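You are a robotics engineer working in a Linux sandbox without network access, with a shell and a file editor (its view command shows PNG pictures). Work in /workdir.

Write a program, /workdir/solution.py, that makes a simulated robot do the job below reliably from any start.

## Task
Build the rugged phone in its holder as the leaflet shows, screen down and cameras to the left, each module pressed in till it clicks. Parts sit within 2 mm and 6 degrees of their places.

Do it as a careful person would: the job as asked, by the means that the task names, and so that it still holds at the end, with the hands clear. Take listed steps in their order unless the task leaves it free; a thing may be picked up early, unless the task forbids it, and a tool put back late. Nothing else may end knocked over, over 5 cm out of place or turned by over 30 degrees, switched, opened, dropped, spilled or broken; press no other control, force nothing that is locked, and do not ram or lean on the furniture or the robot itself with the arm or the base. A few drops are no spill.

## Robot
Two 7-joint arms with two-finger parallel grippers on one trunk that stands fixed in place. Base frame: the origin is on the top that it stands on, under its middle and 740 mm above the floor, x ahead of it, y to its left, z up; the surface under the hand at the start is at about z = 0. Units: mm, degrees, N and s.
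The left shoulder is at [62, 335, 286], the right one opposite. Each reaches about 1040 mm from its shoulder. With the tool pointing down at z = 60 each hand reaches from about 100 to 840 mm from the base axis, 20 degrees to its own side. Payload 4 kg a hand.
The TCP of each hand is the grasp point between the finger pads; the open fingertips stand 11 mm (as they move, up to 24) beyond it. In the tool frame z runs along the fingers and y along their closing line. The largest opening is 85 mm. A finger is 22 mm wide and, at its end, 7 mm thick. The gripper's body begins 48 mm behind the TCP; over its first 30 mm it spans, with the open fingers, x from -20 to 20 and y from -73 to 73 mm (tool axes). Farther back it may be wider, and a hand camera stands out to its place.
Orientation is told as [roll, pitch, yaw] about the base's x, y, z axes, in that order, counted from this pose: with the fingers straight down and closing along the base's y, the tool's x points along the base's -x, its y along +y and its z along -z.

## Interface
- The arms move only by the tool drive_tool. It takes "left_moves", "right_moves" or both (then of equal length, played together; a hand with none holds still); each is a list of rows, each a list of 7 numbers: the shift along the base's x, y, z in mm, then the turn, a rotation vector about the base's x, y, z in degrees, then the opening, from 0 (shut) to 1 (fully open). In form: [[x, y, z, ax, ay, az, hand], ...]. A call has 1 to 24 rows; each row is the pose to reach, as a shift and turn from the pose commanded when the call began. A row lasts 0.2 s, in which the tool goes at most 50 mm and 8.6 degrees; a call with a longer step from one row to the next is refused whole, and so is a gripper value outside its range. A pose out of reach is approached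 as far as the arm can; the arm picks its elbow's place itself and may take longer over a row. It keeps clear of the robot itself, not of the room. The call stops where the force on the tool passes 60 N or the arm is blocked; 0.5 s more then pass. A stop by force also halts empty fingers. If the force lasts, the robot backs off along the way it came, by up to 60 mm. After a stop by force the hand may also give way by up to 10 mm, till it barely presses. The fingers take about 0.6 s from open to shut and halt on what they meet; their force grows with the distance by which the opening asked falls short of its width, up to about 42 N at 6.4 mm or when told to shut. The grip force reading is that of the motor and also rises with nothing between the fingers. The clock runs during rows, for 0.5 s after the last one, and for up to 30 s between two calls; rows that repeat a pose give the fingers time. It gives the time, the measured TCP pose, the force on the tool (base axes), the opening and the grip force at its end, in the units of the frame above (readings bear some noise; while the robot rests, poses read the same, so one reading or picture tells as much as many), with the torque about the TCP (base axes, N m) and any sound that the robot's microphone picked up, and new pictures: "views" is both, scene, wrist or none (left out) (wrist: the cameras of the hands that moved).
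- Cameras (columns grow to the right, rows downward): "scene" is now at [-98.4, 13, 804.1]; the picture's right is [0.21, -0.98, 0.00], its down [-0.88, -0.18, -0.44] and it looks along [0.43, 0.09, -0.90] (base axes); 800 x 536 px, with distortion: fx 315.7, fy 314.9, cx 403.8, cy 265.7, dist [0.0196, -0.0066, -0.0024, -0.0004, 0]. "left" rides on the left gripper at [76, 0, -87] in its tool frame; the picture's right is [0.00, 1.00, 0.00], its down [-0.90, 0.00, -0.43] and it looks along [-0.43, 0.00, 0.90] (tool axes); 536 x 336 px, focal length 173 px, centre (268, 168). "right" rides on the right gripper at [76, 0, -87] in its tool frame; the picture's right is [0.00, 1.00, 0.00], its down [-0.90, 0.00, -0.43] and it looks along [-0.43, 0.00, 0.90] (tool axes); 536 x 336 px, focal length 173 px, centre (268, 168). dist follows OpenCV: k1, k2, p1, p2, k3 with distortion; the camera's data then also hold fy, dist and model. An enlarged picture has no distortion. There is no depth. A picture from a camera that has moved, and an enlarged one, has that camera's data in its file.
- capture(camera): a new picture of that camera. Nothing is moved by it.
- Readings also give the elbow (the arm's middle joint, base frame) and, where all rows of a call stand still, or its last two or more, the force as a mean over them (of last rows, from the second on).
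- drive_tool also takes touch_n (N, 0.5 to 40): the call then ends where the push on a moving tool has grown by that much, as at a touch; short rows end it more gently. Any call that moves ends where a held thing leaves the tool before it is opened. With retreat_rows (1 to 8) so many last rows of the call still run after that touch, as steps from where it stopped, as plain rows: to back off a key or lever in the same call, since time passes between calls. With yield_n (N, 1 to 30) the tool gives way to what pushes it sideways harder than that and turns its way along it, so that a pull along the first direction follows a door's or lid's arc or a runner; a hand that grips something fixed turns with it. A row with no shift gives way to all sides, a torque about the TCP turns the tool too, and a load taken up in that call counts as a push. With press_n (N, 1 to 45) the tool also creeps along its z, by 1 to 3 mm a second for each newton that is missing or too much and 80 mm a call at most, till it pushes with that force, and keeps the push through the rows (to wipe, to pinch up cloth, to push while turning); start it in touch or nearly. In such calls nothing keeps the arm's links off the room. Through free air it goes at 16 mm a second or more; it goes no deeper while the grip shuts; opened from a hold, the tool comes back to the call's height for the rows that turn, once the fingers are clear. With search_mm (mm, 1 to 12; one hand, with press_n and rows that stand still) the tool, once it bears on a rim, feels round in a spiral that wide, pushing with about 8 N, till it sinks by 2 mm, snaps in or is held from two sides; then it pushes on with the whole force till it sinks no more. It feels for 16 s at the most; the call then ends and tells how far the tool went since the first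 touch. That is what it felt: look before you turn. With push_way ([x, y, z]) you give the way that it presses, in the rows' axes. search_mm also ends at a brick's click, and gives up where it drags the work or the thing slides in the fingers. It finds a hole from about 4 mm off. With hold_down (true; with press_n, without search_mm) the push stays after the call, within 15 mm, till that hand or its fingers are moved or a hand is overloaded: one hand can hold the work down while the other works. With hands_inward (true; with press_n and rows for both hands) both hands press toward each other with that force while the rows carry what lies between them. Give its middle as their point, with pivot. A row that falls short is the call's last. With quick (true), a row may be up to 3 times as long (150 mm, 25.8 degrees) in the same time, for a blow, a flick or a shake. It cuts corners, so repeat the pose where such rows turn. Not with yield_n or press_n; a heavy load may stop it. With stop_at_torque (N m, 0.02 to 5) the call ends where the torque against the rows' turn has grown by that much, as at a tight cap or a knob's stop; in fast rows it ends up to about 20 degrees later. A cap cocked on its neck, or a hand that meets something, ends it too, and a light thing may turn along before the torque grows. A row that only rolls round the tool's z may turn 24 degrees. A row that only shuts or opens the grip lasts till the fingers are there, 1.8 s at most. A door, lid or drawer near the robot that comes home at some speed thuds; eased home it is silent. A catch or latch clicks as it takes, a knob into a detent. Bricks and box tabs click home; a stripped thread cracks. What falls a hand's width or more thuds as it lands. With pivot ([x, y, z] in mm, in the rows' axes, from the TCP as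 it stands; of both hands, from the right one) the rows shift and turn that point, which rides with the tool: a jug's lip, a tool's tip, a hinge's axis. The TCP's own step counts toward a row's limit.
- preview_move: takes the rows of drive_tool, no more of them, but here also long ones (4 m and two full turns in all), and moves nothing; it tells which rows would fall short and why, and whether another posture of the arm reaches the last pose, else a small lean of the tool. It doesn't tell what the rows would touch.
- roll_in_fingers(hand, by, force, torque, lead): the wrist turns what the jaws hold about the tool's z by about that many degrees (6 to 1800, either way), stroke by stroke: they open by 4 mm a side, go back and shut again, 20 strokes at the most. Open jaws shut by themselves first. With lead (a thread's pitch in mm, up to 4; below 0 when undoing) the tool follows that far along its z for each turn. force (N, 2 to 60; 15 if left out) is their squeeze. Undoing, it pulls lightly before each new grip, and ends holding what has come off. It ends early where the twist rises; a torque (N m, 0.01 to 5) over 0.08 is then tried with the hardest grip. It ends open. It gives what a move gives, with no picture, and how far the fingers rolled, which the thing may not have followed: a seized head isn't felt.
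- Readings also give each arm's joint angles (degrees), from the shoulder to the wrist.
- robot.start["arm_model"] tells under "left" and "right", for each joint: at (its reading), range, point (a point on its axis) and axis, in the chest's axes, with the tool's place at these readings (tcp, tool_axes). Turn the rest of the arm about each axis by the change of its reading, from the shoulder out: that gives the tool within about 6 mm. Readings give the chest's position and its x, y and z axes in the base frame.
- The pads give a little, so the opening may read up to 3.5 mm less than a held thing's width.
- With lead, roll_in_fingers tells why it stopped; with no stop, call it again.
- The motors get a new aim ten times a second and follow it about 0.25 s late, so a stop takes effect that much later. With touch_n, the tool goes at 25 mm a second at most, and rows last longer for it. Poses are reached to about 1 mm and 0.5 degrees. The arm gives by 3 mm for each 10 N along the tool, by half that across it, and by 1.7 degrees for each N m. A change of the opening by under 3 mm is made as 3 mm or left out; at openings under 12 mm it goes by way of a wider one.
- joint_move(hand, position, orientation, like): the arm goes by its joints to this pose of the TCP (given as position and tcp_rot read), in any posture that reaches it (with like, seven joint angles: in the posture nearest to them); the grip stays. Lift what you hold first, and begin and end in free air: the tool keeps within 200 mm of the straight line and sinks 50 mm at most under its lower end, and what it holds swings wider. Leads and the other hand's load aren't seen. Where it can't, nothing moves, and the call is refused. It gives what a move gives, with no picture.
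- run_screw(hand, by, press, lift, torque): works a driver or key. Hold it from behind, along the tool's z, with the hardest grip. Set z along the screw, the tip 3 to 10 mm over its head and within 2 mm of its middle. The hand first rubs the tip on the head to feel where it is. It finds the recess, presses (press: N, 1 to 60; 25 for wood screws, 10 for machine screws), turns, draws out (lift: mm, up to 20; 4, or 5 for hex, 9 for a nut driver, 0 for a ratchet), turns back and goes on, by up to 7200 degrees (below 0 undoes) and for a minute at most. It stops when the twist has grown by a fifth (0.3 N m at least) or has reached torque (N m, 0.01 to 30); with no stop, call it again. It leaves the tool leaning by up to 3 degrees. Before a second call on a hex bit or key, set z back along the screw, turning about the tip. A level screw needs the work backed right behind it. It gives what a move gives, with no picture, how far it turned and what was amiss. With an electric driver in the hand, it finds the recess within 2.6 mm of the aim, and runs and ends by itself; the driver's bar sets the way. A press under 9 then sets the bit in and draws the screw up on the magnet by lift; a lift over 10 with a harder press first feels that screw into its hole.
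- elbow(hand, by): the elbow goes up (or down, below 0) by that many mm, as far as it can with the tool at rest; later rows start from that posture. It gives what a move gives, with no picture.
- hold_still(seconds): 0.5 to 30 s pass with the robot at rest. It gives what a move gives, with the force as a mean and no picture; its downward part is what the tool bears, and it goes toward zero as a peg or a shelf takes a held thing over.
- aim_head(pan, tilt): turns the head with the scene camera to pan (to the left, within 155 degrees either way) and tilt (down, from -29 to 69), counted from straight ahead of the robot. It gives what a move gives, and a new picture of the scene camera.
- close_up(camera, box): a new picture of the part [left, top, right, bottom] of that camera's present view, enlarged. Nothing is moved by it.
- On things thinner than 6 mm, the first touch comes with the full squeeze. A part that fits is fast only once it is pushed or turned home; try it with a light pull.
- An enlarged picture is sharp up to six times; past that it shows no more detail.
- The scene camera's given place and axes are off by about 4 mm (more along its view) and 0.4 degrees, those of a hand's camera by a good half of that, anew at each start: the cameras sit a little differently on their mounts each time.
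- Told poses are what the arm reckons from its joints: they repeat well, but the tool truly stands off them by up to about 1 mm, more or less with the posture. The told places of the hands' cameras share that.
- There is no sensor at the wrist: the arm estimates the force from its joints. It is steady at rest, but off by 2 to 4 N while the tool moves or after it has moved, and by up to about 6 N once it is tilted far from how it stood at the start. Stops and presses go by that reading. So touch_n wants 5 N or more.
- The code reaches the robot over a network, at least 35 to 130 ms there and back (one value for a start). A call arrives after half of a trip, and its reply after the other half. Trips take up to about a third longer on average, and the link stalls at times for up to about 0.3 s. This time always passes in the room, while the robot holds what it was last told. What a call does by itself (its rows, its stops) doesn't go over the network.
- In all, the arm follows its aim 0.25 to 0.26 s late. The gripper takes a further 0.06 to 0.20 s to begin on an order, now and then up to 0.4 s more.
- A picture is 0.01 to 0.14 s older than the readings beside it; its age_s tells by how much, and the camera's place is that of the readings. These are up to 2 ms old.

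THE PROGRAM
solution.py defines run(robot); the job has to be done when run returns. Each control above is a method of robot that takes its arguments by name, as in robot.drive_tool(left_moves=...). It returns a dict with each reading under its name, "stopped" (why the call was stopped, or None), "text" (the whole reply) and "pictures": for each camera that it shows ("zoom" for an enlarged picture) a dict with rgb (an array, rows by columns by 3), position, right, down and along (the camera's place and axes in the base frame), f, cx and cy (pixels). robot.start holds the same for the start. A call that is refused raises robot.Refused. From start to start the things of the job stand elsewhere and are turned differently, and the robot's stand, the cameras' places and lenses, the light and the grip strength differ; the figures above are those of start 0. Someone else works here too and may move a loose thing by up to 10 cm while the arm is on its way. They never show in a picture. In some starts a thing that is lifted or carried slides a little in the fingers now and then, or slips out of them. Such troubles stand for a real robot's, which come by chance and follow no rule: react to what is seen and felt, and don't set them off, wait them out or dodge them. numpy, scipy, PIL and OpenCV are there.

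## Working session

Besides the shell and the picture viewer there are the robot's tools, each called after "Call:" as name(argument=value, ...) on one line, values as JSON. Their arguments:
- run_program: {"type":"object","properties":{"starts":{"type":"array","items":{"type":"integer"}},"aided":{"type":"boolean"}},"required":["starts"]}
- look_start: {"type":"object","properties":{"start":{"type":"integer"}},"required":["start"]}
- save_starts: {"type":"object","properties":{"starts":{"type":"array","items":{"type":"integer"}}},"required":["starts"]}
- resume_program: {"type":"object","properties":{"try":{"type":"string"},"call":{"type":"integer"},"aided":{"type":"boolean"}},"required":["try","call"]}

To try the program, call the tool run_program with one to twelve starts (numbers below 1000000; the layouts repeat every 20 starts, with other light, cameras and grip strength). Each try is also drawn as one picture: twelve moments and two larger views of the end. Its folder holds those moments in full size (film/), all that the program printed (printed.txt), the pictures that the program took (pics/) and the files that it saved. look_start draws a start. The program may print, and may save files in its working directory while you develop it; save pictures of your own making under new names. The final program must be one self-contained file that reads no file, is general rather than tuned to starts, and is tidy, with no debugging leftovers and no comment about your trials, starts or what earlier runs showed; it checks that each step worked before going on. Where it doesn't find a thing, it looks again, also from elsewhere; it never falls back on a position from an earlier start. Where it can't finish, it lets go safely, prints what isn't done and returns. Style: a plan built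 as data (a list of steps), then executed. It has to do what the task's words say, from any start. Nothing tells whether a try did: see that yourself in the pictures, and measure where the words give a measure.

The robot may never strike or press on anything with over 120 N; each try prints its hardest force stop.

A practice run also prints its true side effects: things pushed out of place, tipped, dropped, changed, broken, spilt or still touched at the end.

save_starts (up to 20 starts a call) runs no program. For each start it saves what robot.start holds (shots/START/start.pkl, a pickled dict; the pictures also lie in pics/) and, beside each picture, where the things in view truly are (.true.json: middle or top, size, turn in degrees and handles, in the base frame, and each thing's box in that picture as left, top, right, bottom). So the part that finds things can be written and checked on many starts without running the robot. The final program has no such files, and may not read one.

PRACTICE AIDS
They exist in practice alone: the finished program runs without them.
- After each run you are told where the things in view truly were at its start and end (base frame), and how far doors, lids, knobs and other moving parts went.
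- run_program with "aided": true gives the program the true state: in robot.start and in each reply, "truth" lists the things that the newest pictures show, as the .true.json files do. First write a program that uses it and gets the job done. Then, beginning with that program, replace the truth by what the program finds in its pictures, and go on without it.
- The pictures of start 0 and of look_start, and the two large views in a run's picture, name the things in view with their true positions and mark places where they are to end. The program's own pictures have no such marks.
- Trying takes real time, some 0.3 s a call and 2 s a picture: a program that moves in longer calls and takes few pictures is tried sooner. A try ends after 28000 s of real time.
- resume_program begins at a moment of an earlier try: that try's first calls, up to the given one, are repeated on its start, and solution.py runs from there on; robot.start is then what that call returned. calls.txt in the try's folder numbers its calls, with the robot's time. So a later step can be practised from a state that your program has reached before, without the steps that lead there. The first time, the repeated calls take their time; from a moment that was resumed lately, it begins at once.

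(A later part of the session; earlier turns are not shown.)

```bash
cd /workdir && cat src/4_find.py src/5_arm.py
```

```text
# ---------------------------------------------------------------- finding a part

class Model:
    """The faces of a part as edges to fit, solids that hide, and a drawing to search for.

    A plain model is given the edges and solids of a tumbled part, and is known by its outline alone.
    """

    def __init__(self, faces, symmetry=360, edges=None, solids=None):
        self.faces, self.symmetry, self.plain = faces, symmetry, edges is not None
        outlines = join([face.edges() for face in faces if face.sharp])
        self.edges = edges or outlines
        self.solids = solids or [box for face in faces if face.depth for box in face.boxes()]
        corners = np.vstack([face.corners[:, :2] for face in faces])
        self.half = np.abs(corners).max(0)
        self.top = max(face.z for face in faces)
        self.level = float(np.median(outlines[0][:, 2]))
        self.radius = float(np.linalg.norm(corners, axis=1).max())
        self.size = 2 * np.sqrt(self.half.prod())
        self.grain = max(0.45, self.size / 50)

    def corners(self, pose, margin=0.0):
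        box = [(u, v, z) for u in SIGNS for v in SIGNS for z in (0, 1)] * np.r_[self.half + margin, self.top]
        return pose.apply(box)

    def footprint(self, share=1.0):
        """Points all over the plane of its foot, or over the middle of it."""
        return grid(np.linspace(-share, share, 41), 2) * np.r_[self.half, 0]

    def gap(self, pose, other):
        """How far apart its corners lie in two poses, sideways."""
        return float(np.linalg.norm((self.corners(pose) - self.corners(other))[:, :2], axis=1).mean())

    def solids_at(self, pose):
        return [(pose @ middle, half) for middle, half in self.solids]

    @lru_cache(maxsize=512)
    def pattern(self, yaw, step):
        """The part seen from above on a mat: its colours and its edges, each with the weights of its pixels."""
        fine, reach = 4, int(self.radius / step) + 5
        size = (2 * reach + 1) * fine
        image = np.full((size, size, 4), (*MAT, 0), np.uint8)
        for face in self.faces:
            if face.colour:
                corners = face.corners @ turn((0, 0, yaw))[:2].T * fine / step + (size - 1) / 2
                cv2.fillConvexPoly(image, np.round(corners * 16).astype(np.int32), (*face.colour, 255), shift=4)
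        image = cv2.resize(image, (size // fine,) * 2, interpolation=cv2.INTER_AREA).astype(np.float32)
        drawing, cover = np.ascontiguousarray(image[..., :3]), image[..., 3] / 255
        inner, outer = cv2.erode(cover, np.ones((3, 3))) + 0.2 * cover, cv2.dilate(cover, np.ones((5, 5)))
        colours = cv2.GaussianBlur(drawing, (0, 0), 0.6)
        return colours - (colours.mean(2) * inner).sum() / inner.sum(), inner, edge_field(drawing), outer

    def tumbled(self, R):
        """The plain model of the part after a turn that lays it another way up, and the part's frame in it."""
        solids, on_back = [face for face in self.faces if face.depth], R[2, 2] < -0.5
        corners = np.vstack([face.corners - (0, 0, depth) for face in solids for depth in (0, face.depth)]) @ R.T
        middle = (corners.min(0) + corners.max(0)) / 2
        own = Pose((*-middle[:2], -(self.corners(Pose(R=R)))[:, 2].min()), R)
        faces, edges = [], []
        for face in solids:
            length, width, depth = np.abs(R) @ np.r_[2 * face.half, face.depth]
            u, v, z = own.apply((face.u, face.v, face.z - face.depth / 2))
            faces.append(Face(u, v, z + depth / 2, length, face.width if on_back else width, face.colour, depth,
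                              face.corner if on_back else 0.5))
            edges.append(carried(own, face.wireframe()) if face.is_disc else faces[-1].wireframe())
        symmetry = self.symmetry if on_back else 180 if len(solids) == 1 else 360
        return Model(sorted(faces, key=lambda face: face.z), symmetry, join(edges), self.solids_at(own)), own


def top_view(views, plane, reach, step):
    """The pictures laid on the xy plane of a pose, x along the columns and y along the rows, and each pixel's place."""
    x, y = (np.arange(-int(r / step), int(r / step) + 1) * step for r in np.broadcast_to(reach, 2))
    places = np.stack(np.broadcast_arrays(x[None], y[:, None], 0.0), axis=-1)
    points, image, border = plane.apply(places), np.zeros(places.shape, np.float32), np.ones(places.shape[:2])
    for view in views:
        if view.contains(view.project(points[::4, ::4])).any():
            pixels = view.project(points)
            inside = np.minimum(pixels, view.size - pixels).min(2)
            source = view.blurred(round(0.4 * step * view.pixels_per_mm(plane.p), 1))
            at = (pixels - 0.5).astype(np.float32)
            image[inside > border] = cv2.remap(source, at[..., 0], at[..., 1], cv2.INTER_LINEAR)[inside > border]
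            border = np.maximum(border, inside)
    return image, places


def edge_field(image):
    """The direction of the edges at each pixel, whichever of their sides is the brighter."""
    smooth = cv2.GaussianBlur(image, (0, 0), 0.7)
    dx, dy = (cv2.Sobel(smooth, cv2.CV_32F, *order) / 8 for order in ((1, 0), (0, 1)))
    energy = (dx * dx + dy * dy).sum(2, keepdims=True)
    return np.dstack([(dx * dx - dy * dy).sum(2), (2 * dx * dy).sum(2)]) / (energy + 150)


def likeness(model, image, yaws, step):
    """For each pixel, how like the part its colours and edges are (1 at best), and at which yaw."""
    def correlate(a, b):
        return cv2.filter2D(a, -1, b, borderType=cv2.BORDER_CONSTANT)

    field = edge_field(image)
    sums, squares, energy = image.sum(2), (image ** 2).sum(2), (field ** 2).sum(2)
    scores = []
    for yaw in yaws:
        colours, inner, lines, outer = model.pattern(yaw, step)
        count = 3 * inner.sum()
        variance = correlate(squares, inner) - correlate(sums, inner) ** 2 / count
        colour = sum(correlate(image[..., k], colours[..., k] * inner) for k in range(3))
        colour /= np.sqrt((np.maximum(variance, 0) + 30 * count) * ((colours ** 2).sum(2) * inner).sum())
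        shape = sum(correlate(field[..., k], lines[..., k] * outer) for k in range(2))
        shape /= np.sqrt((correlate(energy, outer) + 0.02 * outer.sum()) * ((lines ** 2).sum(2) * outer).sum())
        scores.append(shape if model.plain else (colour + shape) / 2)
    return np.max(scores, axis=0), np.asarray(yaws)[np.argmax(scores, axis=0)]


def share_explained(things, eye, plane, image, step, size):
    """For each pixel of a top view, what share of the edges round it are outlines of known things."""
    lines, local = np.zeros(image.shape[:2], np.float32), plane.inverse()
    eye = local.apply(eye)
    for pose, faces in things:
        for face in faces:
            rays = (local @ pose).apply(face.corners) - eye
            seen = eye - rays * eye[2] / np.minimum(rays[:, 2:], -1)
            cells = np.round(seen[:, :2] / step).astype(np.int32) + np.int32(lines.shape[::-1]) // 2
            cv2.fillConvexPoly(lines, cells, 0)
            cv2.polylines(lines, [cells], True, 1, int(1.5 + 0.006 * abs(eye[2]) / step))
    energy, window = (edge_field(image) ** 2).sum(2), (int(size / step) + 5,) * 2
    return cv2.blur(energy * lines, window) / (cv2.blur(energy, window) + 0.01)


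def search(model, views, around, reach, yaws, step, count=1, known=()):
    """The likeliest poses of a part in the plane of a pose and within reach of it, each with its score.

    What merely looks like the part on one of the known things scores less.
    """
    plane = around @ Pose((0, 0, model.level))
    image, places = top_view(views, plane, np.add(reach, model.radius + 4 * step), step)
    score, yaw = likeness(model, image, yaws, step)
    if known:
        score *= 1 - 0.7 * share_explained(known, views[0].camera.p, plane, image, step, model.size)
    score[np.any(np.abs(places[..., :2]) > np.add(reach, step), axis=2)] = -1
    found = []
    for _ in range(count):
        best = np.unravel_index(score.argmax(), score.shape)
        found.append((float(score[best]), around @ Pose.level(*places[best], yaw[best])))
        score[np.linalg.norm(places - places[best], axis=2) < model.half.min()] = -1
    return found


def best_first(found):
    return sorted(found, key=lambda hit: -hit[0])


def search_aslant(model, views, pose, reach, yaws, slants=(28,)):
    """Searches round a pose for a part that may lie higher or lower and, if upright, may lean on something."""
    level, middle, found = Pose.level(*pose.p, pose.yaw), (0, 0, model.level), []
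    for height in (2, 13, 26):
        flat = slid_to_height(level, middle, views[0], height + model.level)
        for slant, bearing in [(0, 0), *product(() if model.plain else slants, range(0, 360, 45))]:
            if height + 5 > model.half.min() * np.sin(np.radians(slant)):
                start = flat.turned_about(flat.apply(middle), slant * turn((0, 0, bearing + pose.yaw))[:, 0])
                score, hit = search(model, views, start, reach, yaws, 1.3 * model.grain)[0]
                found.append((score - 0.002 * slant, hit))
    return best_first(found)


def candidates(model, views, centre, reach, count, known=(), may_lean=False):
    """Searches an area at any yaw, first roughly and then finely."""
    rough = max(0.8, model.size / 22)
    turn_step = float(np.clip(np.degrees(2.5 * rough / model.radius), 6, 22.5))
    yaws = np.add.outer(np.arange(0, model.symmetry, 90), np.linspace(-0.7, 0.7, 5) * turn_step).ravel()
    found = []
    for _, pose in search(model, views, Pose(centre), reach, np.arange(0, model.symmetry, turn_step), rough, count, known):
        if may_lean:
            pose = search_aslant(model, views, pose, 4 * rough, yaws)[0][1]
        found += search(model, views, pose, 2 * rough, yaws, model.grain, 1, known)
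    return found


def blue_mats(views, centre, reach):
    """The pose and the face of each large blue patch."""
    step = 3.0
    image, places = top_view(views, Pose((*centre, MAT_HEIGHT)), reach, step)
    blue = (image[..., 2] > 1.5 * image[..., 0] + 15).astype(np.uint8)
    _, labels, boxes, _ = cv2.connectedComponentsWithStats(cv2.morphologyEx(blue, cv2.MORPH_OPEN, np.ones((3, 3))))
    rectangles = [cv2.minAreaRect(np.float32(places[labels == label][:, :2] + centre))
                  for label, box in enumerate(boxes) if label and box[-1] * step ** 2 > 9000]
    return [(Pose.level(*middle, 0, yaw), Face(0, 0, MAT_HEIGHT, *np.add(size, step))) for middle, size, yaw in rectangles]


def visible_edges(model, pose, view):
    points, tangents = model.edges
    seen = view.shows(pose.apply(points), model.solids_at(pose))
    if seen.sum() < 8:
        raise Trouble("it is out of sight")
    return points[seen], tangents[seen]


def best_shift(model, pose, view, shifts):
    """The pose after that one of the shifts which lays most of the model's edges on the picture's."""
    votes = view.edge_votes(*carried(pose, visible_edges(model, pose, view)), shifts)
    return pose.shifted(shifts[votes.argmax()])


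def fit(model, pose, views, spread):
    """The pose at which the model's edges lie best on the pictures, and the share of them that do."""
    edges = [visible_edges(model, pose, view) for view in views]
    x, support = align(views, lambda x: [carried(pose.nudged(x), part) for part in edges],
                       np.array(spread, float), (5, 3, 2))
    return pose.nudged(x), support


def fit_level(model, pose, view, reach, spread=(1, 1, 0.4, 1.5, 1.5, 2.5)):
    """Fits a thing of known height that lies within reach of the pose."""
    return fit(model, best_shift(model, pose, view, grid(np.arange(-reach, reach + 0.1, 0.3), 2)), [view], spread)


def fit_height(model, pose, views, reach, spread=(1, 1, 1, 1.5, 1.5, 1.5)):
    """Fits a thing whose pose agrees with the first view, and whose height is within reach of it."""
    ray = pose.apply((0, 0, model.level)) - views[0].camera.p
    shifts = np.outer(np.arange(-reach, reach + 0.1, 0.3), ray / ray[2])
    return fit(model, best_shift(model, pose, views[1], shifts), views, spread)


def slid_to_height(pose, point, view, height):
    """The pose, moved along the line of sight to one of its points till that point is at a known height."""
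    seen = pose.apply(point)
    ray = seen - view.camera.p
    return pose.shifted(ray * (height - seen[2]) / ray[2])


def levelled(pose, point, view, foot):
    """The level pose with its foot at a known height that shows a point where the given pose shows it."""
    seen = slid_to_height(pose, point, view, foot + point[2]).apply(point)
    return Pose.level(*seen, pose.yaw) @ Pose(np.negative(point))


def merit_of(model, pose, views, support):
    """How well a fitted pose agrees with the pictures, by its edges and by its looks (1 at best)."""
    scores = [search(model, [view], pose, 0, (0,), 0.8 * model.grain)[0][0] for view in views]
    return (support + (max(scores) if model.plain else np.mean(scores))) / 2 - 0.001 * pose.tilt


def fit_anyhow(model, pose, views):
    """Fits a thing to two pictures, at whatever height and slant it lies. Returns the merit and the pose."""
    def starts():
        yield pose
        found = search_aslant(model, views[:1], pose, 4 + model.size / 8, (-8, -4, 0, 4, 8), (9, 18, 28, 40))
        yield from (start for _, start in found[:10])

    results = [(0.0, pose)]
    for start in starts():
        with suppress(Trouble):
            found, _ = fit_level(model, start, views[0], 2.1, (1.5, 1.5, 2, 3, 3, 3))
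            found, _ = fit_height(model, found, views, 20, (1, 1, 1, 3, 3, 2))
            found, support = fit(model, found, views, (1, 1, 1, 3, 3, 2))
            results.append((merit_of(model, found, views, support), found))
            if support > 0.8 and found.tilt < 3:
                break
    return best_first(results)[0]


def fit_in_hand(model, held, view, tips):
    """Fits a held thing that may have slid along the pads and turned between them.

    Its distance from the fingertips is hard to see, and is taken to be as it was.
    """
    results = []
    shifts = np.array(list(product(np.arange(-12, 12.1, 0.3), np.arange(-0.9, 1, 0.3), [0]))) @ view.tool.R.T
    for pitch in np.array([0, -5, 5, -11, 11, -18, 18]) * min(1, 40 / model.radius):
        start = best_shift(model, view.tool @ held.turned_about(tips, (0, pitch, 0)), view, shifts)
        pose, support = fit(model, start, [view], (1, 1, 0.4, 1.5, 1.5, 2))
        ray = pose.apply((0, 0, model.level)) - view.camera.p
        error = pose.inverse().apply(view.tool.apply(tips))[2] - held.inverse().apply(tips)[2]
        found = view.tool.inverse() @ pose.shifted(ray * error / (ray @ pose.R[:, 2]))
        results.append((support - 0.004 * abs(pitch), found, support))
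        if support > 0.97:
            break
    return max(results, key=lambda result: result[0])[1:]


class Relief:
    """A map of the heights round a point. Things are poses with faces; later faces replace earlier ones."""

    def __init__(self, things, centre, reach, step):
        self.corner, self.step = centre[:2] - reach, step
        self.map = np.zeros((int(2 * reach / step),) * 2, np.float32)
        for pose, faces in things:
            for face in faces:
                corners = pose.apply(face.corners)
                cv2.fillConvexPoly(self.map, self.cells(corners), float(corners[:, 2].max()))

    def cells(self, points):
        return np.round((points[:, :2] - self.corner) / self.step).astype(np.int32)

    @property
    def points(self):
        """The middle of each cell, at its height."""
        rows, columns = np.indices(self.map.shape) * self.step
        return np.dstack([columns + self.corner[0], rows + self.corner[1], self.map])

    def under(self, points):
        columns, rows = np.clip(self.cells(points), 0, len(self.map) - 1).T
        return self.map[rows, columns]

    def clearance(self, points):
        return float(np.min(points[:, 2] - self.under(points)))

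    def within(self, radius, operation):
        """For each cell, the greatest height within a radius (dilate), or the range of the heights (gradient)."""
        size = 2 * int(round(radius / self.step)) + 1
        return cv2.morphologyEx(self.map, operation, cv2.getStructuringElement(cv2.MORPH_ELLIPSE, (size, size)))

    def cheapest_way(self, costs, start, end):
        """The points from start to end that cross the cells at the least cost."""
        index = np.arange(costs.size).reshape(costs.shape)
        inner = index[1:-1, 1:-1].ravel()
        moves = [(0, 1), (1, 0), (1, 1), (1, -1)]
        sources = np.tile(inner, len(moves))
        targets = np.concatenate([inner + rows * len(index) + columns for rows, columns in moves])
        weights = np.repeat(np.linalg.norm(moves, axis=1), len(inner)) * (costs.flat[sources] + costs.flat[targets])
        first, last = index[tuple(self.cells(np.array([start, end])).T[::-1])]
        graph = coo_matrix((weights, (sources, targets)), shape=(costs.size,) * 2)
        following = dijkstra(graph, directed=False, indices=last, return_predecessors=True)[1]
        way = [first]
        while way[-1] != last:
            way.append(following[way[-1]])
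        return np.vstack([start, self.points.reshape(-1, 3)[way[1:-1]], end])[:, :2]


def spaced_evenly(line, count):
    """So many points at equal distances along a line of points, up to its end."""
    gone = np.r_[0, np.cumsum(np.linalg.norm(np.diff(line, axis=0), axis=1))]
    return np.column_stack([np.interp(np.linspace(0, gone[-1], count + 1)[1:], gone, axis) for axis in line.T])


MODELS = {name: Model(faces, SYMMETRY.get(name, 360)) for name, faces in FACES.items()}


def stand_faces(name):
    """What a part lies on at the start, in the frame of the part."""
    if name == "frame":
        return [Face(0, 0, MAT_HEIGHT - STAND_HEIGHT, 122, 52), *[Face(45 * end, 0, 0, 7, 52) for end in SIGNS]]
    return [] if name == "cover" else [Face(0, 0, 0, *np.maximum(2 * MODELS[name].half - 5, 4))]


# ---------------------------------------------------------------- the arms

FULL_OPENING = 85.0
FINGERS_DOWN = np.diag([-1.0, 1.0, -1.0])
UPPER_ARM, FOREARM, WRIST_BEHIND_TCP = 420.8, 314.3, 309.5
WRIST_RANGE = (247.0, 722.0)
TWIST_SLACK = 25.0
TRAVEL_HEIGHT, PARKING_RADIUS = 125.0, 290.0
NEARLY_SHUT, SQUEEZE = 2.2, 3.5


def tool_pose(position, yaw, lean=(0, 0)):
    """The tool pointing down, turned by yaw and then leant about its own x and y."""
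    return Pose(position, turn((0, 0, yaw)) @ FINGERS_DOWN @ turn((*lean, 0)))


def yaw_and_lean(pose):
    """The reverse of tool_pose."""
    down = np.array([0, 0, -1.0]) @ pose.R
    axis = np.cross(down, (0, 0, 1))
    lean = axis * np.degrees(np.arctan2(np.linalg.norm(axis), down[2])) / max(np.linalg.norm(axis), 1e-9)
    return Pose(R=pose.R @ turn(-lean) @ FINGERS_DOWN).yaw, lean[:2]


def up(pose, height):
    return pose.shifted((0, 0, height))


def at_height(pose, z):
    return Pose((*pose.p[:2], z), pose.R)


def beyond_reach(wrists):
    """How much too near or too far these places of a wrist are, counted from its shoulder."""
    distances = np.linalg.norm(wrists, axis=-1)
    return np.abs(distances - np.clip(distances, *WRIST_RANGE))


def camera_pose(picture):
    axes = np.column_stack([picture["right"], picture["down"], picture["along"]])
    return Pose(picture["position"], Rotation.from_matrix(axes).as_matrix())


class Arm:
    """One arm with its gripper and its hand camera."""

    def __init__(self, robot, side):
        self.robot, self.side = robot, side
        self.reading = robot.start
        self.aim, self.opening_aim = self.pose, FULL_OPENING
        self.parked = None
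        model = robot.start["arm_model"][side]
        self.shoulder = np.array([*model["point"][0][:2], model["point"][1][2]]) + robot.start["chest position"]
        self.swing_sign, self.roll_sign = np.sign(model["axis"][0][2]), np.sign(model["axis"][6][2])
        self.wide_picture = robot.start["pictures"][side]
        self.mount = self.pose.inverse() @ camera_pose(self.wide_picture)
        self.told_mounts = {}
        self.clicked = False

    @property
    def pose(self):
        angles = self.reading[self.side + "_tcp_rot"]
        return Pose(self.reading[self.side + "_position"],
                    Rotation.from_euler("xyz", angles, degrees=True).as_matrix() @ FINGERS_DOWN)

    @property
    def opening(self):
        return self.reading[self.side + "_opening"]

    @property
    def push(self):
        return self.reading[self.side + "_wrist_force"][2]

    def holds(self, width):
        return self.opening - self.opening_aim > 1.2 and abs(self.opening - width) < 2

    # ---- reach

    def wrist(self, pose):
        return pose.apply((0, 0, -WRIST_BEHIND_TCP)) - self.shoulder

    def within_reach(self, pose):
        """The pose, leant about the fingertips by no more than it takes to be reached."""
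        x, y, _ = self.wrist(pose)
        axis = np.array([-y, x, 0]) / np.hypot(x, y) * np.sign(np.mean(WRIST_RANGE) - np.hypot(x, y))
        tips, leans = pose.apply((0, 0, tip_reach(10))), np.outer(np.arange(0, 30, 0.5), axis)
        wrists = tips - self.shoulder + turn(leans) @ (self.wrist(pose) + self.shoulder - tips)
        return pose.turned_about(tips, leans[beyond_reach(wrists).argmin()])

    def polar(self, pose):
        """A pose as the wrist's radius and bearing from the shoulder, height, twist and lean.

        The last joint runs from end to end as the twist goes from 0 to 360.
        """
        x, y, _ = self.wrist(pose)
        bearing = np.degrees(np.arctan2(y, x))
        yaw, lean = yaw_and_lean(pose)
        return np.r_[np.hypot(x, y), bearing, pose.p[2], (yaw - bearing) % 360, lean]

    def from_polar(self, radius, bearing, height, twist, *lean):
        R = tool_pose((0, 0, 0), twist + bearing, lean).R
        position = self.shoulder + turn((0, 0, bearing))[:, 0] * radius + WRIST_BEHIND_TCP * R[:, 2]
        return Pose((*position[:2], height), R)

    def upright_posture(self, pose):
        """The joint angles that reach a pose with the elbow straight above the line to the wrist."""
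        radius, bearing, _, twist = self.polar(pose)[:4]
        wrist = self.wrist(pose)
        bend = np.arccos(np.clip((wrist @ wrist - UPPER_ARM ** 2 - FOREARM ** 2) / (2 * UPPER_ARM * FOREARM), -1, 1))
        lift = np.arctan2(radius, wrist[2]) - np.arctan2(FOREARM * np.sin(bend), UPPER_ARM + FOREARM * np.cos(bend))
        lift, bend = np.degrees([lift, bend])
        return [self.swing_sign * bearing, lift, 0, bend, 0, 180 - lift - bend, self.roll_sign * (twist - 180)]

    def path_to(self, target, stride, least=1):
        """Poses along an arc round the shoulder, which stays in reach where both of its ends are."""
        start, end = self.polar(self.aim), self.polar(target)
        by_joint = 180 + self.roll_sign * self.reading[self.side + "_joint angles"][6]
        start[3] = by_joint + wrap(start[3] - by_joint)
        short_way = start[3] + wrap(end[3] - start[3])
        if -TWIST_SLACK < short_way < 360 + TWIST_SLACK or abs(short_way - start[3]) < 10:
            end[3] = short_way
        change = end - start
        length = max(np.linalg.norm(target.p - self.aim.p), np.radians(abs(change[1])) * max(start[0], end[0]))
        angle = abs(change[1] + change[3]) + np.linalg.norm(change[4:])
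        count = max(int(max(length / stride, angle / 7.5)) + 1, least)
        return [self.from_polar(*(start + change * k / count)) for k in range(1, count + 1)]

    # ---- motion

    def drive(self, poses, opening=None, **options):
        """Plays poses as rows; the aim is what the robot was last told."""
        self.opening_aim = self.opening_aim if opening is None else float(np.clip(opening, 0, FULL_OPENING))
        rows = [[*map(float, pose.p - self.aim.p), *map(float, turn_vector(pose.R @ self.aim.R.T)),
                 self.opening_aim / FULL_OPENING] for pose in poses]
        try:
            self.reading = self.robot.drive_tool(**{self.side + "_moves": rows}, **options)
        except self.robot.Refused as refusal:
            raise Trouble(f"the {self.side} arm refused a move: {refusal}") from refusal
        self.aim = poses[-1]
        heard = str(self.reading.get("heard") or "")
        if "snap" in heard or "pop" in heard:
            self.clicked = heard.rfind("snap") > heard.rfind("pop")
        if self.reading["stopped"] or "out of reach" in self.reading["text"]:
            self.aim = self.pose
            raise Trouble(f"the {self.side} arm did not finish a move: {self.reading['stopped'] or 'out of reach'}")

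    def follow(self, poses, opening=None, **options):
        self.parked = None
        poses = [*poses, poses[-1]]
        for first in range(0, len(poses), 20):
            self.drive(poses[first:first + 20], opening, **options)

    def go(self, target, opening=None, stride=30.0, **options):
        self.follow(self.path_to(target, stride), opening, **options)

    def settle(self, target):
        """Eases onto a pose with small bobs that free the joints, and makes up for what it misses by."""
        aim = self.aim
        for _ in range(4):
            self.drive([up(aim, height) for height in (2, 0, 1.2, 0, 0.6, 0, 0)])
            miss = target.p - self.pose.p
            if np.linalg.norm(miss[:2]) < 0.35 and abs(miss[2]) < 0.45:
                break
            aim = aim.shifted(np.clip(0.7 * miss, -0.6, 0.6))

    def rest_on_ground(self, depth):
        """Sinks by at most this much, and ends barely pressing on what it meets."""
        self.drive([up(self.aim, -depth)] * 4)
        self.drive([at_height(self.aim, self.pose.p[2] - 0.4)] * 2)

    def set_opening(self, opening):
        self.drive([self.aim] * 4, opening)

    def travel(self, target):
        """Takes the empty hand to a pose high over the table, into the upright posture."""
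        if self.aim.p[2] < TRAVEL_HEIGHT - 5:
            self.go(self.within_reach(at_height(self.aim, TRAVEL_HEIGHT)))
        angles = Rotation.from_matrix(target.R @ FINGERS_DOWN).as_euler("xyz", degrees=True)
        self.parked = None
        try:
            self.reading = self.robot.joint_move(hand=self.side, position=target.p.tolist(), orientation=angles.tolist(),
                                                 like=[float(angle) for angle in self.upright_posture(target)])
        except self.robot.Refused:
            self.go(target)
            return
        self.aim = target
        if self.reading["stopped"]:
            self.aim = self.pose
            raise Trouble(f"the {self.side} arm did not finish a move: {self.reading['stopped']}")

    def park(self, radius=PARKING_RADIUS):
        """Up and out of the other arm's way, with the camera looking down on the table."""
        if self.parked != radius:
            self.travel(self.from_polar(radius, -5 * np.sign(self.shoulder[1]), 510, 180, 0, 0))
            self.parked = radius

    # ---- the hand camera

    def finger_blinds(self):
        """Boxes round the fingers and the palm, in the tool frame."""
        gap, tip = self.opening / 2, tip_reach(self.opening)
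        boxes = [((0, 0, -75), (21, 75, 28))]
        for side in SIGNS:
            boxes += [((0, side * (gap + 3.5), tip - 20), (11.3, 3.8, 20.3)),
                      ((0, side * (gap + 12), tip - 42), (14, 10, 30)),
                      ((0, side * (0.85 * gap + 22), -35), (20, 0.15 * gap + 20, 22))]
        return [(Pose(middle), np.array(half)) for middle, half in boxes]

    def look(self, points):
        """An enlarged picture that holds these points."""
        wide = View(self.wide_picture, self.pose @ self.mount)
        pixels = np.clip(wide.project(np.asarray(points, float)), 0, wide.size)
        low, high = pixels.min(0), pixels.max(0)
        size = wide.size * np.clip(np.max((high - low) / wide.size), 1 / 6, 1)
        corner = np.clip((low + high - size) / 2, 0, wide.size - size)
        picture = self.robot.close_up(camera=self.side, box=np.r_[corner, corner + size].tolist())["pictures"]["zoom"]
        self.told_mounts[self.reading["time_s"]] = self.pose.inverse() @ camera_pose(picture)
        tool = camera_pose(picture) @ mean_pose(self.told_mounts.values()).inverse()
        return View(picture, tool @ self.mount, tool, [(tool @ pose, half) for pose, half in self.finger_blinds()])

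    def scan(self, centre, reach, tile):
        """Pictures that between them cover a rectangle of the table, none much larger than the tile."""
        counts = np.ceil(2 * np.asarray(reach) / tile).astype(int)
        half = reach / counts
        corners = np.array([(i, j) for i in SIGNS for j in SIGNS]) * (half + 10)
        return [self.look(np.c_[centre - reach + half * (2 * np.array(cell) + 1) + corners, np.full(4, 15.0)])
                for cell in np.ndindex(*counts)]

    def calibrate(self):
        """Finds out how the camera sits on the hand, by looking at the fingers."""
        views, openings = [], []
        for opening in (13, 43, FULL_OPENING):
            self.set_opening(opening)
            view = self.look(self.pose.apply(pad_edges(self.opening)[0] * (1.6, 1.15, 1.15)))
            view.camera = self.mount
            views.append(view)
            openings.append(self.opening)
        mount, support = calibrate_mount(views, openings)
        if support < 0.6:
            raise Trouble(f"the {self.side} camera does not show its fingers")
        self.mount = mount
```

```bash
cd /workdir && cat src/6_plan.py && sed -n 1,330p src/7_job.py
```

```text
# ---------------------------------------------------------------- the plan

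@dataclass(frozen=True)
class Hold:
    """A way to grip a part."""
    closing: str            # the axis of the part along which the fingers close
    width: float            # its width there
    top: float              # its height there
    at: tuple = (0, 0)      # where the middle of the fingers is
    bite: float = 3.9       # how far down its sides the fingertips go

    def tool(self, flip, pitch=0):
        """The tool in the frame of the part. Pitched, with the camera up, it grips with its pads' lower corners."""
        slope = np.tan(np.radians(abs(pitch)))
        to_corner = min(PAD_HALF_WIDTH, 0.4 * self.bite / (slope + 1e-9))
        middle = tool_pose((*self.at, self.top - self.bite + 0.5 * to_corner * slope),
                           flip + (90 if self.closing == "u" else 0), (0, pitch))
        return middle @ Pose((np.sign(pitch) * (PAD_HALF_WIDTH - to_corner), 0, -tip_reach(self.width)))


@dataclass(frozen=True, eq=False)
class Lie:
    """A way in which a part can lie, and how it is gripped then. On its side, its top faces -u."""
    model: Model
    holds: tuple
    flips: tuple = (0, 180)
    pitch: float = 0.0      # the pitch of the hand that suits best
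    own: Pose = None        # the frame of a tumbled part in that of the model

    @property
    def tumbled(self):
        return self.own is not None

    @property
    def may_face_away(self):
        """Whether its outline leaves open which way its top faces."""
        return self.flips == (0,) and self.model.symmetry == 180


def tumbled_lies(upright):
    """The ways in which a small part can come to rest on its back or its side."""
    sides = [turn((0, -90, 0)) @ turn((0, 0, yaw)) for yaw in range(0, upright.symmetry, 90)]
    for R in [turn((180, 0, 0)), *sides]:
        model, own = upright.tumbled(R)
        length, width = 2 * model.half
        bulk = max(model.faces, key=lambda face: face.half.prod() * face.depth)
        across = Hold("v", width, model.top, (bulk.u * (length < 30), 0), model.top)
        along = Hold("u", length, model.top, (0, bulk.v), model.top)
        if R[2, 2] < -0.5 and min(length, width) < 30:
            yield Lie(model, (across,) * int(length < 30) + (along,) * int(width < 30), pitch=-30, own=own)
        elif R[2, 2] > -0.5 and model.top < 4.8 * min(length, width) and bulk.z - bulk.depth < 3:
            yield Lie(model, (across,), flips=(0,), pitch=-18, own=own)


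@dataclass(frozen=True)
class Step:
    """One part to be fitted."""
    part: str
    title: str
    seat: tuple             # where its foot belongs, in the frame of the phone
    holds: tuple            # the ways to grip it, the usual one first
    press: tuple            # where the shut fingertips press its top, clear of its neighbours
    clicks: bool = True

    @property
    def model(self):
        return MODELS[self.part]

    @cached_property
    def lies(self):
        """The ways in which the part can lie, upright first."""
        return Lie(self.model, self.holds), *tumbled_lies(self.model)

    @property
    def touch(self):
        """The shut fingertips on the point that is pressed."""
        return Hold(self.holds[0].closing, 0, self.press[2], self.press[:2], bite=0)


def either_way(length, width, top, at=(0, 0)):
    return Hold("u", length, top, at), Hold("v", width, top)


PLAN = [
    Step("frame", "screen frame", (0, 0, 0), (Hold("v", 64, 4, bite=7),), (10, 0, 4), clicks=False),
    Step("antenna", "antenna block", (-67.5, 17.5, 4), either_way(8, 11, 5), (0, 0, 5)),
    Step("earpiece", "earpiece", (-67.5, 0, 4), either_way(8, 14, 5), (0, -3, 5)),
    Step("motor", "coin motor", (-67.5, -18, 4), either_way(9, 9, 4.1), (0, -4.5, 4.2)),
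    Step("board", "main board", (-35.5, 0, 4), (Hold("v", 52, 2.1, (9, 0)), Hold("u", 47.5, 3.4, (0, -14))), (4, 1, 6)),
    Step("speaker", "loudspeaker", (58.5, -13, 4), either_way(21, 22, 5.2), (0, 0, 6)),
    Step("charge", "charge board", (58.5, 13, 4), either_way(21, 22, 2.1), (3, 0, 5.5)),
    Step("card", "card module", (-31.5, -17, 6), either_way(14, 12, 4.1, (0, -2)), (0, -3.5, 4)),
    Step("shield", "copper shield", (-31.5, 17, 6), either_way(14, 12, 4.1, (0, 3.5)), (0, 4.5, 4)),
    Step("small", "small camera", (-51, 16, 6), either_way(9, 9, 5.1), (0, 0, 6.2)),
    Step("medium", "medium camera", (-51, 0, 6), either_way(11, 11, 5.6), (0, -3, 6.7)),
    Step("large", "large camera", (-51, -17, 6), either_way(13, 13, 6.1), (0, -3, 7.2)),
    Step("cell", "cell", (18, 0, 4), either_way(52, 48, 5.7)[::-1], (0, 0, 6.2)),
    Step("ribbon", "bridge ribbon", (18.25, 12, 6), (Hold("v", 9, 7.7), *[Hold("v", 10, 7, (34.75 * end, 0)) for end in SIGNS]),
         (0, 0, 7.7)),
    Step("link", "power link", (-10.5, -14, 6), (Hold("v", 10, 7, (-6, 0)),), (-5, 0, 7.1)),
    Step("coil", "charging coil", (24, -10, 10), either_way(26, 22, 2.5, (0, -2)), (0, 0, 3)),
    Step("cover", "back cover", (0, 0, 4), (Hold("v", 64, 12, bite=6),), (0, 0, 12)),
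    Step("grip", "finger grip", (28, 0, 16), either_way(50, 18, 4.1)[::-1], (0, 0, 4)),
    Step("reader", "fingerprint reader", (-24, 0, 16), either_way(12, 12, 4.1)[::-1], (0, 0, 4)),
    Step("window", "camera window", (-51, 0, 16), either_way(18, 50, 4.1), (0, 0, 4.2)),
]


# ---------------------------------------------------------------- the table

TABLE_CENTRE, TABLE_REACH = np.array([300.0, 90.0]), np.array([300.0, 600.0])
WORK_WIDTH = 500.0      # to either side of the holder; beyond it the table ends and furniture may stand
WIDE_TILE, FINE_TILE = (600, 800), (150, 250)
SURVEY_ROUNDS = ((20, 0.5), (0, 0.75), (0, 0.55), (0, 0.3))     # least size, least score
HOVER, STEP_BACK, LAID_BACK = 18.0, 45.0, 62.0
PITCHES = (0, -4, 4, -8, 8, -13, 13, -18, 18, -24, 24, -30, 30)
CARRY_CLEARANCE, CARRY_MARGIN, CARRY_STRIDE, CARRY_CLIMB = 9.0, 8.0, 12.0, 8.0
SURE, CLEAR, LIKELY, DOUBTFUL = 0.74, 0.66, 0.6, 0.52     # how well a fit agrees with the pictures
HAND_UNDERSIDE = np.array([(x, y, z) for x, back in ((-21, range(-48, -80, -6)), (-45, range(-80, -200, -6)))
                           for y in range(-54, 55, 6) for z in back])


class Missing(Trouble):
    """A part is not where it was thought to be."""


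def stepped_back(pose):
    """The tool drawn back so that its camera is nearly over what was under the fingers."""
    offset = pose.R @ (76, 0, -111) * (1, 1, 0)
    return pose.shifted(-offset * max(0.4, 1 - 31 / np.linalg.norm(offset)))


@dataclass(frozen=True)
class Grasp:
    """A hand on a loose part."""
    arm: Arm
    hold: Hold
    flip: float
    pitch: float
    tool: Pose = None       # in the frame of the part
    opening: float = 0.0    # on the way down
    bite: float = 0.0       # how far down its sides the fingertips can get

    @property
    def way(self):
        return self.arm, self.hold, self.flip

    @property
    def usual(self):
        return self.hold.tool(self.flip, self.pitch)

    @property
    def pinch(self):
        """The middle of the grip at the fingertips, in the tool frame."""
        return self.usual.inverse().apply((*self.hold.at, self.hold.top - self.hold.bite))


class Table:
    """What is known of the things on the table, and how to get at them."""

    def __init__(self, arms):
        self.arms = arms
        self.columns = np.array([arm.shoulder[:2] for arm in arms] + [(0, 0)])
        self.mats, self.stands, self.places = [], {}, {}
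        self.phone, self.built = Pose((*TABLE_CENTRE, 0)), []

    @property
    def things(self):
        """Everything that is known to stand on the table, as poses with faces."""
        return [*[(pose, [face]) for pose, face in self.mats],
                *[(pose, stand_faces(name)) for name, pose in self.stands.items()],
                (self.phone, self.built),
                *[(pose, FACES[name]) for name, pose in self.places.items()]]

    def seat_of(self, step):
        return self.phone @ Pose(step.seat)

    def relief(self, centre, reach=130.0, step=0.25):
        return Relief(self.things, centre, reach, step)

    def like_phone(self, model, pose):
        """Of the poses in which a part looks the same, the one that is turned most like the phone."""
        return pose @ Pose.level(0, 0, 0, wrap(pose.yaw - self.phone.yaw, model.symmetry) + self.phone.yaw - pose.yaw)

    # ---- finding things

    def nearest_arms(self, point):
        return sorted(self.arms, key=lambda arm: np.linalg.norm(arm.shoulder[:2] - point[:2]))

    def is_taken(self, point):
        """Whether a loose thing is known to lie there."""
        return any(np.all(np.abs(pose.inverse().apply(point)[:2]) < MODELS[name].half)
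                   for name, pose in self.places.items())

    def beyond_work(self, points):
        return np.abs(points[..., 1] - self.phone.p[1]) - WORK_WIDTH

    def is_clear_of_leaflets(self, point):
        u, v, _ = self.phone.inverse().apply(point)
        return v < 130 - 0.15 * abs(u)

    def hits(self, models, areas, foot, may_lean=False):
        """The places that look like these models, the likeliest first. An area is pictures, centre and reach."""
        found = [(score, key, pose) for key, model in models.items() for views, centre, reach in areas
                 for score, pose in candidates(model, views, np.r_[centre, foot], reach, 6, self.things, may_lean)]
        return best_first(hit for hit in found if hit[0] > 0.3 and self.beyond_work(hit[2].p) < 0)

    def note(self, names, areas, foot):
        """Notes where these things lie: first the large and the plain ones, then the rest in the places left."""
        for least_size, least_score in SURVEY_ROUNDS:
            models = {name: MODELS[name] for name in names if name not in self.places and MODELS[name].size > least_size}
            for score, name, pose in self.hits(models, areas, foot):
                if score > least_score and name not in self.places and not self.is_taken(pose.p):
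                    self.places[name] = pose

    def halves(self, tile, radius=PARKING_RADIUS):
        """Each half of the table, as its arm sees it from high up."""
        for arm in self.arms:
            arm.park(radius)
        reach = TABLE_REACH * (1, 0.62)
        centres = [TABLE_CENTRE + (0, np.sign(arm.shoulder[1])) * (TABLE_REACH - reach) for arm in self.arms]
        return [(arm.scan(centre, reach, tile), centre, reach) for arm, centre in zip(self.arms, centres)]

    def find_holder(self):
        for tile, radius in ((WIDE_TILE, PARKING_RADIUS), (FINE_TILE, PARKING_RADIUS + 90)):
            for _, _, holder in self.hits({"holder": MODELS["holder"]}, self.halves(tile, radius), 0):
                self.phone = Pose.level(*holder.p[:2], BED_HEIGHT, wrap(holder.yaw + 90, 180) - 90)
                self.built = moved(FACES["holder"], (0, 0, -BED_HEIGHT))
                return
        raise Trouble("the holder is not to be seen")

    def survey(self, steps, radius=PARKING_RADIUS):
        """Finds the mats, and the parts for these steps, afresh."""
        names, halves = [step.part for step in steps], self.halves(WIDE_TILE, radius)
        stands, self.mats, self.stands, self.places = self.stands, [], {}, {}
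        self.note([name for name in names if name == "frame"], halves, STAND_HEIGHT)
        self.note([name for name in names if name == "cover"], halves, 0)
        self.mats = blue_mats([view for views, *_ in halves for view in views], TABLE_CENTRE, TABLE_REACH)
        boxes = [(pose.p[:2], np.abs(pose.R[:2, :2]) @ face.half) for pose, face in self.mats]
        areas = [(self.nearest_arms(centre)[0].scan(centre, reach, FINE_TILE), centre, reach) for centre, reach in boxes]
        self.note([name for name in names if name not in ("frame", "cover")], areas, STAND_HEIGHT)
        self.stands = {**self.places, **stands}

    def bring(self, arm, pose, opening):
        """Takes an empty hand to a pose, with the other arm out of the way."""
        for other in self.arms:
            if other is not arm:
                other.park()
        if np.linalg.norm(arm.aim.p - pose.p) > 1.5 * STEP_BACK or (arm.aim.R.T @ pose.R)[0, 0] < 0.9:
            arm.travel(arm.within_reach(at_height(pose, max(pose.p[2], TRAVEL_HEIGHT))))
        arm.go(arm.within_reach(pose), opening)
        arm.set_opening(opening)

    def look_down_on(self, point, height, reach, choice):
        """Pictures of what is round a point, from the easiest of many vantages or from a later choice."""
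        vantages = [(arm, stepped_back(tool_pose((*point[:2], height), yaw)))
                    for arm in self.arms for yaw in range(0, 360, 30)]
        arm, vantage = sorted(vantages, key=lambda option: self.awkwardness(*option))[choice]
        self.bring(arm, vantage, FULL_OPENING)
        return [(arm.scan(point[:2], np.full(2, reach), reach), point[:2], np.full(2, reach))]

    def likeliest(self, step, areas, foot, least_score):
        """The three likeliest places of a part in these areas, each with the way it seems to lie."""
        found = []
        for score, lie, pose in self.hits({lie: lie.model for lie in step.lies}, areas, foot, may_lean=True):
            if score > least_score and all(np.linalg.norm(pose.p - other.p) > 9 for _, other in found):
                found.append((lie, pose))
        return [(lie, pose) for lie, pose in found if self.is_clear_of_leaflets(pose.p) or foot > 1][:3]

    def sightings(self, step, near):
        """Where a part may be: close to where it last was, further round, anywhere, and so again from elsewhere."""
        for choice, radius, least_score in ((0, PARKING_RADIUS, 0.45), (4, PARKING_RADIUS + 90, 0.33)):
            for height, reach in ((170, 65.0), (300, 120.0)) if near is not None else ():
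                with suppress(Trouble):
                    ground = np.median(self.relief(near, 40.0, 2.0).map)
                    yield from self.likeliest(step, self.look_down_on(near, height, reach, choice), ground, least_score)
            self.survey(PLAN[PLAN.index(step):], radius)
            if step.part in self.places:
                yield step.lies[0], self.places.pop(step.part)
            yield from self.likeliest(step, self.halves(FINE_TILE, radius), 0, least_score)

    # ---- choosing a hand

    def awkwardness(self, arm, pose):
        """How much a pose leans, strains the wrist, or nears the robot's columns, the table and the leaflet."""
        reached = arm.within_reach(pose)
        lean = np.linalg.norm(turn_vector(reached.R.T @ pose.R))
        radius, _, _, twist = arm.polar(reached)[:4]
        hand = reached.apply([(95, 0, -87), *[(30 * i, 65 * j, -60) for i in SIGNS for j in SIGNS]])
        body = reached.apply([(0, 0, -100), (0, 0, -WRIST_BEHIND_TCP)])
        links = np.linspace(arm.shoulder, arm.shoulder + arm.wrist(reached), 12)
        to_mast = np.linalg.norm(links[:, :2], axis=1).min()
        behind = self.phone.inverse().apply(hand)[:, 1].max()
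        return (5 * lean + abs(radius - 430) / 50 + abs(twist - 180) / 60 + max(0, abs(twist - 180) - 135)
                + 3 * max(0, 70 - self.to_columns(hand).min()) + 3 * max(0, 122 - self.to_columns(body).min())
                + 3 * max(0, 150 - self.to_other_arm(arm, body).min()) + 3 * max(0, 100 - to_mast)
                + 2 * max(0, 42 - hand[:, 2].min()) + max(0, behind - 130) + 3 * max(0, self.beyond_work(body).max()))

    def to_columns(self, points):
        return np.linalg.norm(points[..., None, :2] - self.columns, axis=-1).min(-1)

    def to_other_arm(self, arm, points):
        other, = (other for other in self.arms if other is not arm)
        return np.linalg.norm(points[..., :2] - other.shoulder[:2], axis=-1)

    def vantage(self, arm, tool, spot):
        """Where to look from on the way to a pose: from another angle, best with the camera over the spot."""
        back = stepped_back(tool)
        others = [mean_pose([back, back, tool]), *[tool.shifted(side * STEP_BACK * tool.R[:, 1]) for side in SIGNS]]

        def cost(pose):
            first, second = (arm.within_reach(end) @ arm.mount for end in (pose, tool))
            apart = angle_between(first.p - tool.p, second.p - tool.p)
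            off_centre = angle_between(first.R[:, 2], spot - first.p)
            return (self.awkwardness(arm, pose) + 25 * (pose is not back) + 25 * max(0, 13 - apart)
                    + 10 * max(0, off_centre - 33))

        return min([back, *others], key=cost)

    def best_grasp(self, step, lie, part, failed, favourite=None):
        """The grasp that gets the fingertips well down the part's sides, in an easy posture at both ends."""
        goal = at_height(part, 2 * BED_HEIGHT) if lie.tumbled else self.seat_of(step)
        round_part, round_goal = self.relief(part.p), self.relief(goal.p)

        def strain(grasp):
            ends = [pose @ grasp.usual for pose in (part, goal)]
            return (sum(self.awkwardness(grasp.arm, end)
                        + min(10, 0.5 * self.awkwardness(grasp.arm, stepped_back(up(end, HOVER)))) for end in ends)
                    + 1.2 * abs(grasp.pitch - lie.pitch) + 20 * (grasp.hold is not lie.holds[0])
                    - 10 * (grasp.way == favourite)
                    + sum(10 * (grasp.hold is other.hold) + 20 * (grasp.way == other.way) for other in failed))

        grasps = [Grasp(*choice) for choice in product(self.arms, lie.holds, lie.flips, PITCHES)]
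        best, least = None, np.inf
        for base, grasp in sorted(zip(map(strain, grasps), grasps), key=lambda option: option[0]):
            hold, usual = grasp.hold, grasp.arm.within_reach(part @ grasp.usual)
            along = np.cross(usual.R[:, 1], -part.R[:, 2])
            for gap in (10, 6, 3.5) if base < least else ():
                soles = finger_soles(hold.width, hold.width + gap)
                for offset in (0, -3, 3, -6, 6, -9, 9, -12, 12) if abs(grasp.pitch) < 10 else (0, -2, 2):
                    tool = usual.shifted(offset * along)
                    rise = max(0, -round_part.clearance(tool.apply(soles)))
                    tool = part.inverse() @ up(tool, rise)
                    fall = max(1.1, -round_goal.clearance((goal @ tool).apply(soles)))
                    lack = max(0, 3.5 - (hold.bite - rise))
                    cost = base + 25 * lack + 3 * rise + 2 * fall + 0.08 * offset ** 2 + 50 / gap
                    if cost < least:
                        best, least = replace(grasp, tool=tool, opening=hold.width + gap, bite=hold.bite - rise), cost
        return best

    def way_out(self, model, part):
        """The bearing along which a part that is hemmed in comes into the open soonest."""
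        relief = self.relief(part.p, model.radius + 80, 1.0)
        room = part.apply(grid(np.linspace(-1, 1, 21), 2) * np.r_[model.half + 12, 0])

        def crowding(bearing):
            shifts = np.arange(0, 25, 5)[:, None] * turn((0, 0, bearing))[:, 0]
            return sum(np.maximum(relief.under(room + shift) - part.p[2], 0).mean() for shift in shifts)

        return min(range(0, 360, 15), key=crowding)

    # ---- carrying

    def way_over_flat_ground(self, arm, model, start, end):
        """A way for a held part that keeps clear of edges and other things, so that a slip does little harm."""
        relief = self.relief((start + end) / 2, np.abs(end - start).max() / 2 + 100, 4.0)
        wrists = relief.points - start + arm.wrist(arm.aim)
        behind = self.phone.inverse().apply(relief.points)[..., 1]
        costs = (1 + 0.4 * np.minimum(relief.within(min(model.radius, 30) + 6, cv2.MORPH_GRADIENT), 10)
                 + 0.08 * (relief.within(28, cv2.MORPH_DILATE) - relief.map) + 0.3 * beyond_reach(wrists)
                 + np.maximum(0, 130 - self.to_columns(relief.points)) + 0.2 * np.maximum(0, behind - 45)
                 + np.maximum(0, 165 - self.to_other_arm(arm, wrists + arm.shoulder)))
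        return relief.cheapest_way(costs, start, end)

    def low_path(self, arm, model, held, place):
        """The tool's poses that lift a held part and take it over a place, never higher than it has to be."""
        start = arm.aim @ held
        way = self.way_over_flat_ground(arm, model, start.p, place.p)
        count = int(np.linalg.norm(np.diff(way, axis=0), axis=1).sum() / CARRY_STRIDE) + 1
        turns = arm.path_to(place @ held.inverse(), np.inf, count)
        poses = [arm.aim] + [arm.within_reach(Pose((*point, place.p[2] + CARRY_CLEARANCE), pose.R @ held.R) @ held.inverse())
                             for pose, point in zip(turns, spaced_evenly(way, len(turns)))]
        relief = self.relief((start.p + place.p) / 2, np.abs(place.p - start.p).max() / 2 + 200, 1.0)
        relief.map = relief.within(CARRY_MARGIN, cv2.MORPH_DILATE)
        load = np.vstack([held.apply(model.footprint()), finger_soles(arm.opening, arm.opening)])
        heights = np.array([pose.p[2] + CARRY_CLEARANCE - relief.clearance(pose.apply(load)) for pose in poses])
        heights[0] = max(heights[0], arm.aim.p[2] + CARRY_CLEARANCE)
        rows = np.arange(len(poses))
        heights = np.max(heights - CARRY_CLIMB * np.abs(rows - rows[:, None]), axis=1)
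        poses = [at_height(pose, height) for pose, height in zip(poses, heights)]
        return arm.path_to(poses[0], CARRY_CLIMB) + poses

    def free_spots(self, arm, model, near):
        """Flat places with room for a part and the fingers, the best first, and what each costs."""
        relief = self.relief(near, 260.0, 4.0)
        points = relief.points
        wrists = points + (0, 0, WRIST_BEHIND_TCP + 25) - arm.shoulder
        too_far = (np.abs(np.linalg.norm(wrists, axis=2) - 470) - 150, 190 - self.to_columns(points),
                   self.phone.inverse().apply(points)[..., 1] - 20, self.beyond_work(points) + 40)
        costs = (np.linalg.norm(points - near, axis=2) + 200 * relief.within(model.radius + 30, cv2.MORPH_GRADIENT)
                 + 5 * np.maximum(0, too_far).sum(0))[::4, ::4].ravel()
        return [(points[::4, ::4].reshape(-1, 3)[index], costs[index]) for index in costs.argsort()]

    def laid_back_pose(self, arm, model, near):
        """The hand laid far back, with its fingertips on free ground and nothing in the way behind them."""
        relief, options = self.relief(near, 460.0, 2.0), []
        for (spot, cost), swing in product(self.free_spots(arm, model, near)[:150], range(-60, 61, 30)):
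            yaw = np.degrees(np.arctan2(*(spot - arm.shoulder)[1::-1])) + 180 + swing
            pose = tool_pose(spot, yaw, (0, LAID_BACK)) @ Pose((PAD_HALF_WIDTH, 0, -tip_reach(arm.opening)))
            options.append((0.05 * cost + self.awkwardness(arm, pose)
                            + 10 * max(0, 4 - relief.clearance(pose.apply(HAND_UNDERSIDE))), pose))
        return min(options, key=lambda option: option[0])[1]

    # ---- close looks

    def sunk(self, model, pose):
        """How far the foot of a part would lie inside what is known to be there."""
        return -self.relief(pose.p).clearance(pose.apply(model.footprint(0.3)))

    def best_lie(self, step, expected, pose, views):
        """Which way up a part lies, with the merit and the pose: upright if its top shows clearly, else as fits best."""
        def weigh(lie, start):
            merit, found = fit_anyhow(lie.model, start, views)
            return merit - 0.03 * lie.tumbled * max(0, self.sunk(lie.model, found) - 2), found

        fits = {expected: weigh(expected, pose)}
        if expected.tumbled or fits[expected][0] < CLEAR:
            found = {lie: candidates(lie.model, views[:1], pose.p, 7, 1)[0] for lie in step.lies if lie is not expected}
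            for lie in sorted(found, key=lambda lie: lie.tumbled - found[lie][0])[:3]:
                fits[lie] = weigh(lie, found[lie][1])
        lie = max(fits, key=lambda lie: fits[lie][0] + (not lie.tumbled and fits[lie][0] >= CLEAR))
        return lie, *fits[lie]

    def inspect(self, step, lie, grasp, guess):
        """How and where a loose part lies, from two close looks, and the second of them. The hand ends over it."""
        arm, model, tool = grasp.arm, lie.model, grasp.usual
        guess = Pose.level(*guess.p, guess.yaw)
        around = self.relief(guess.p).under(guess.apply(grid(np.arange(-70, 71, 3), 2))).max()
```

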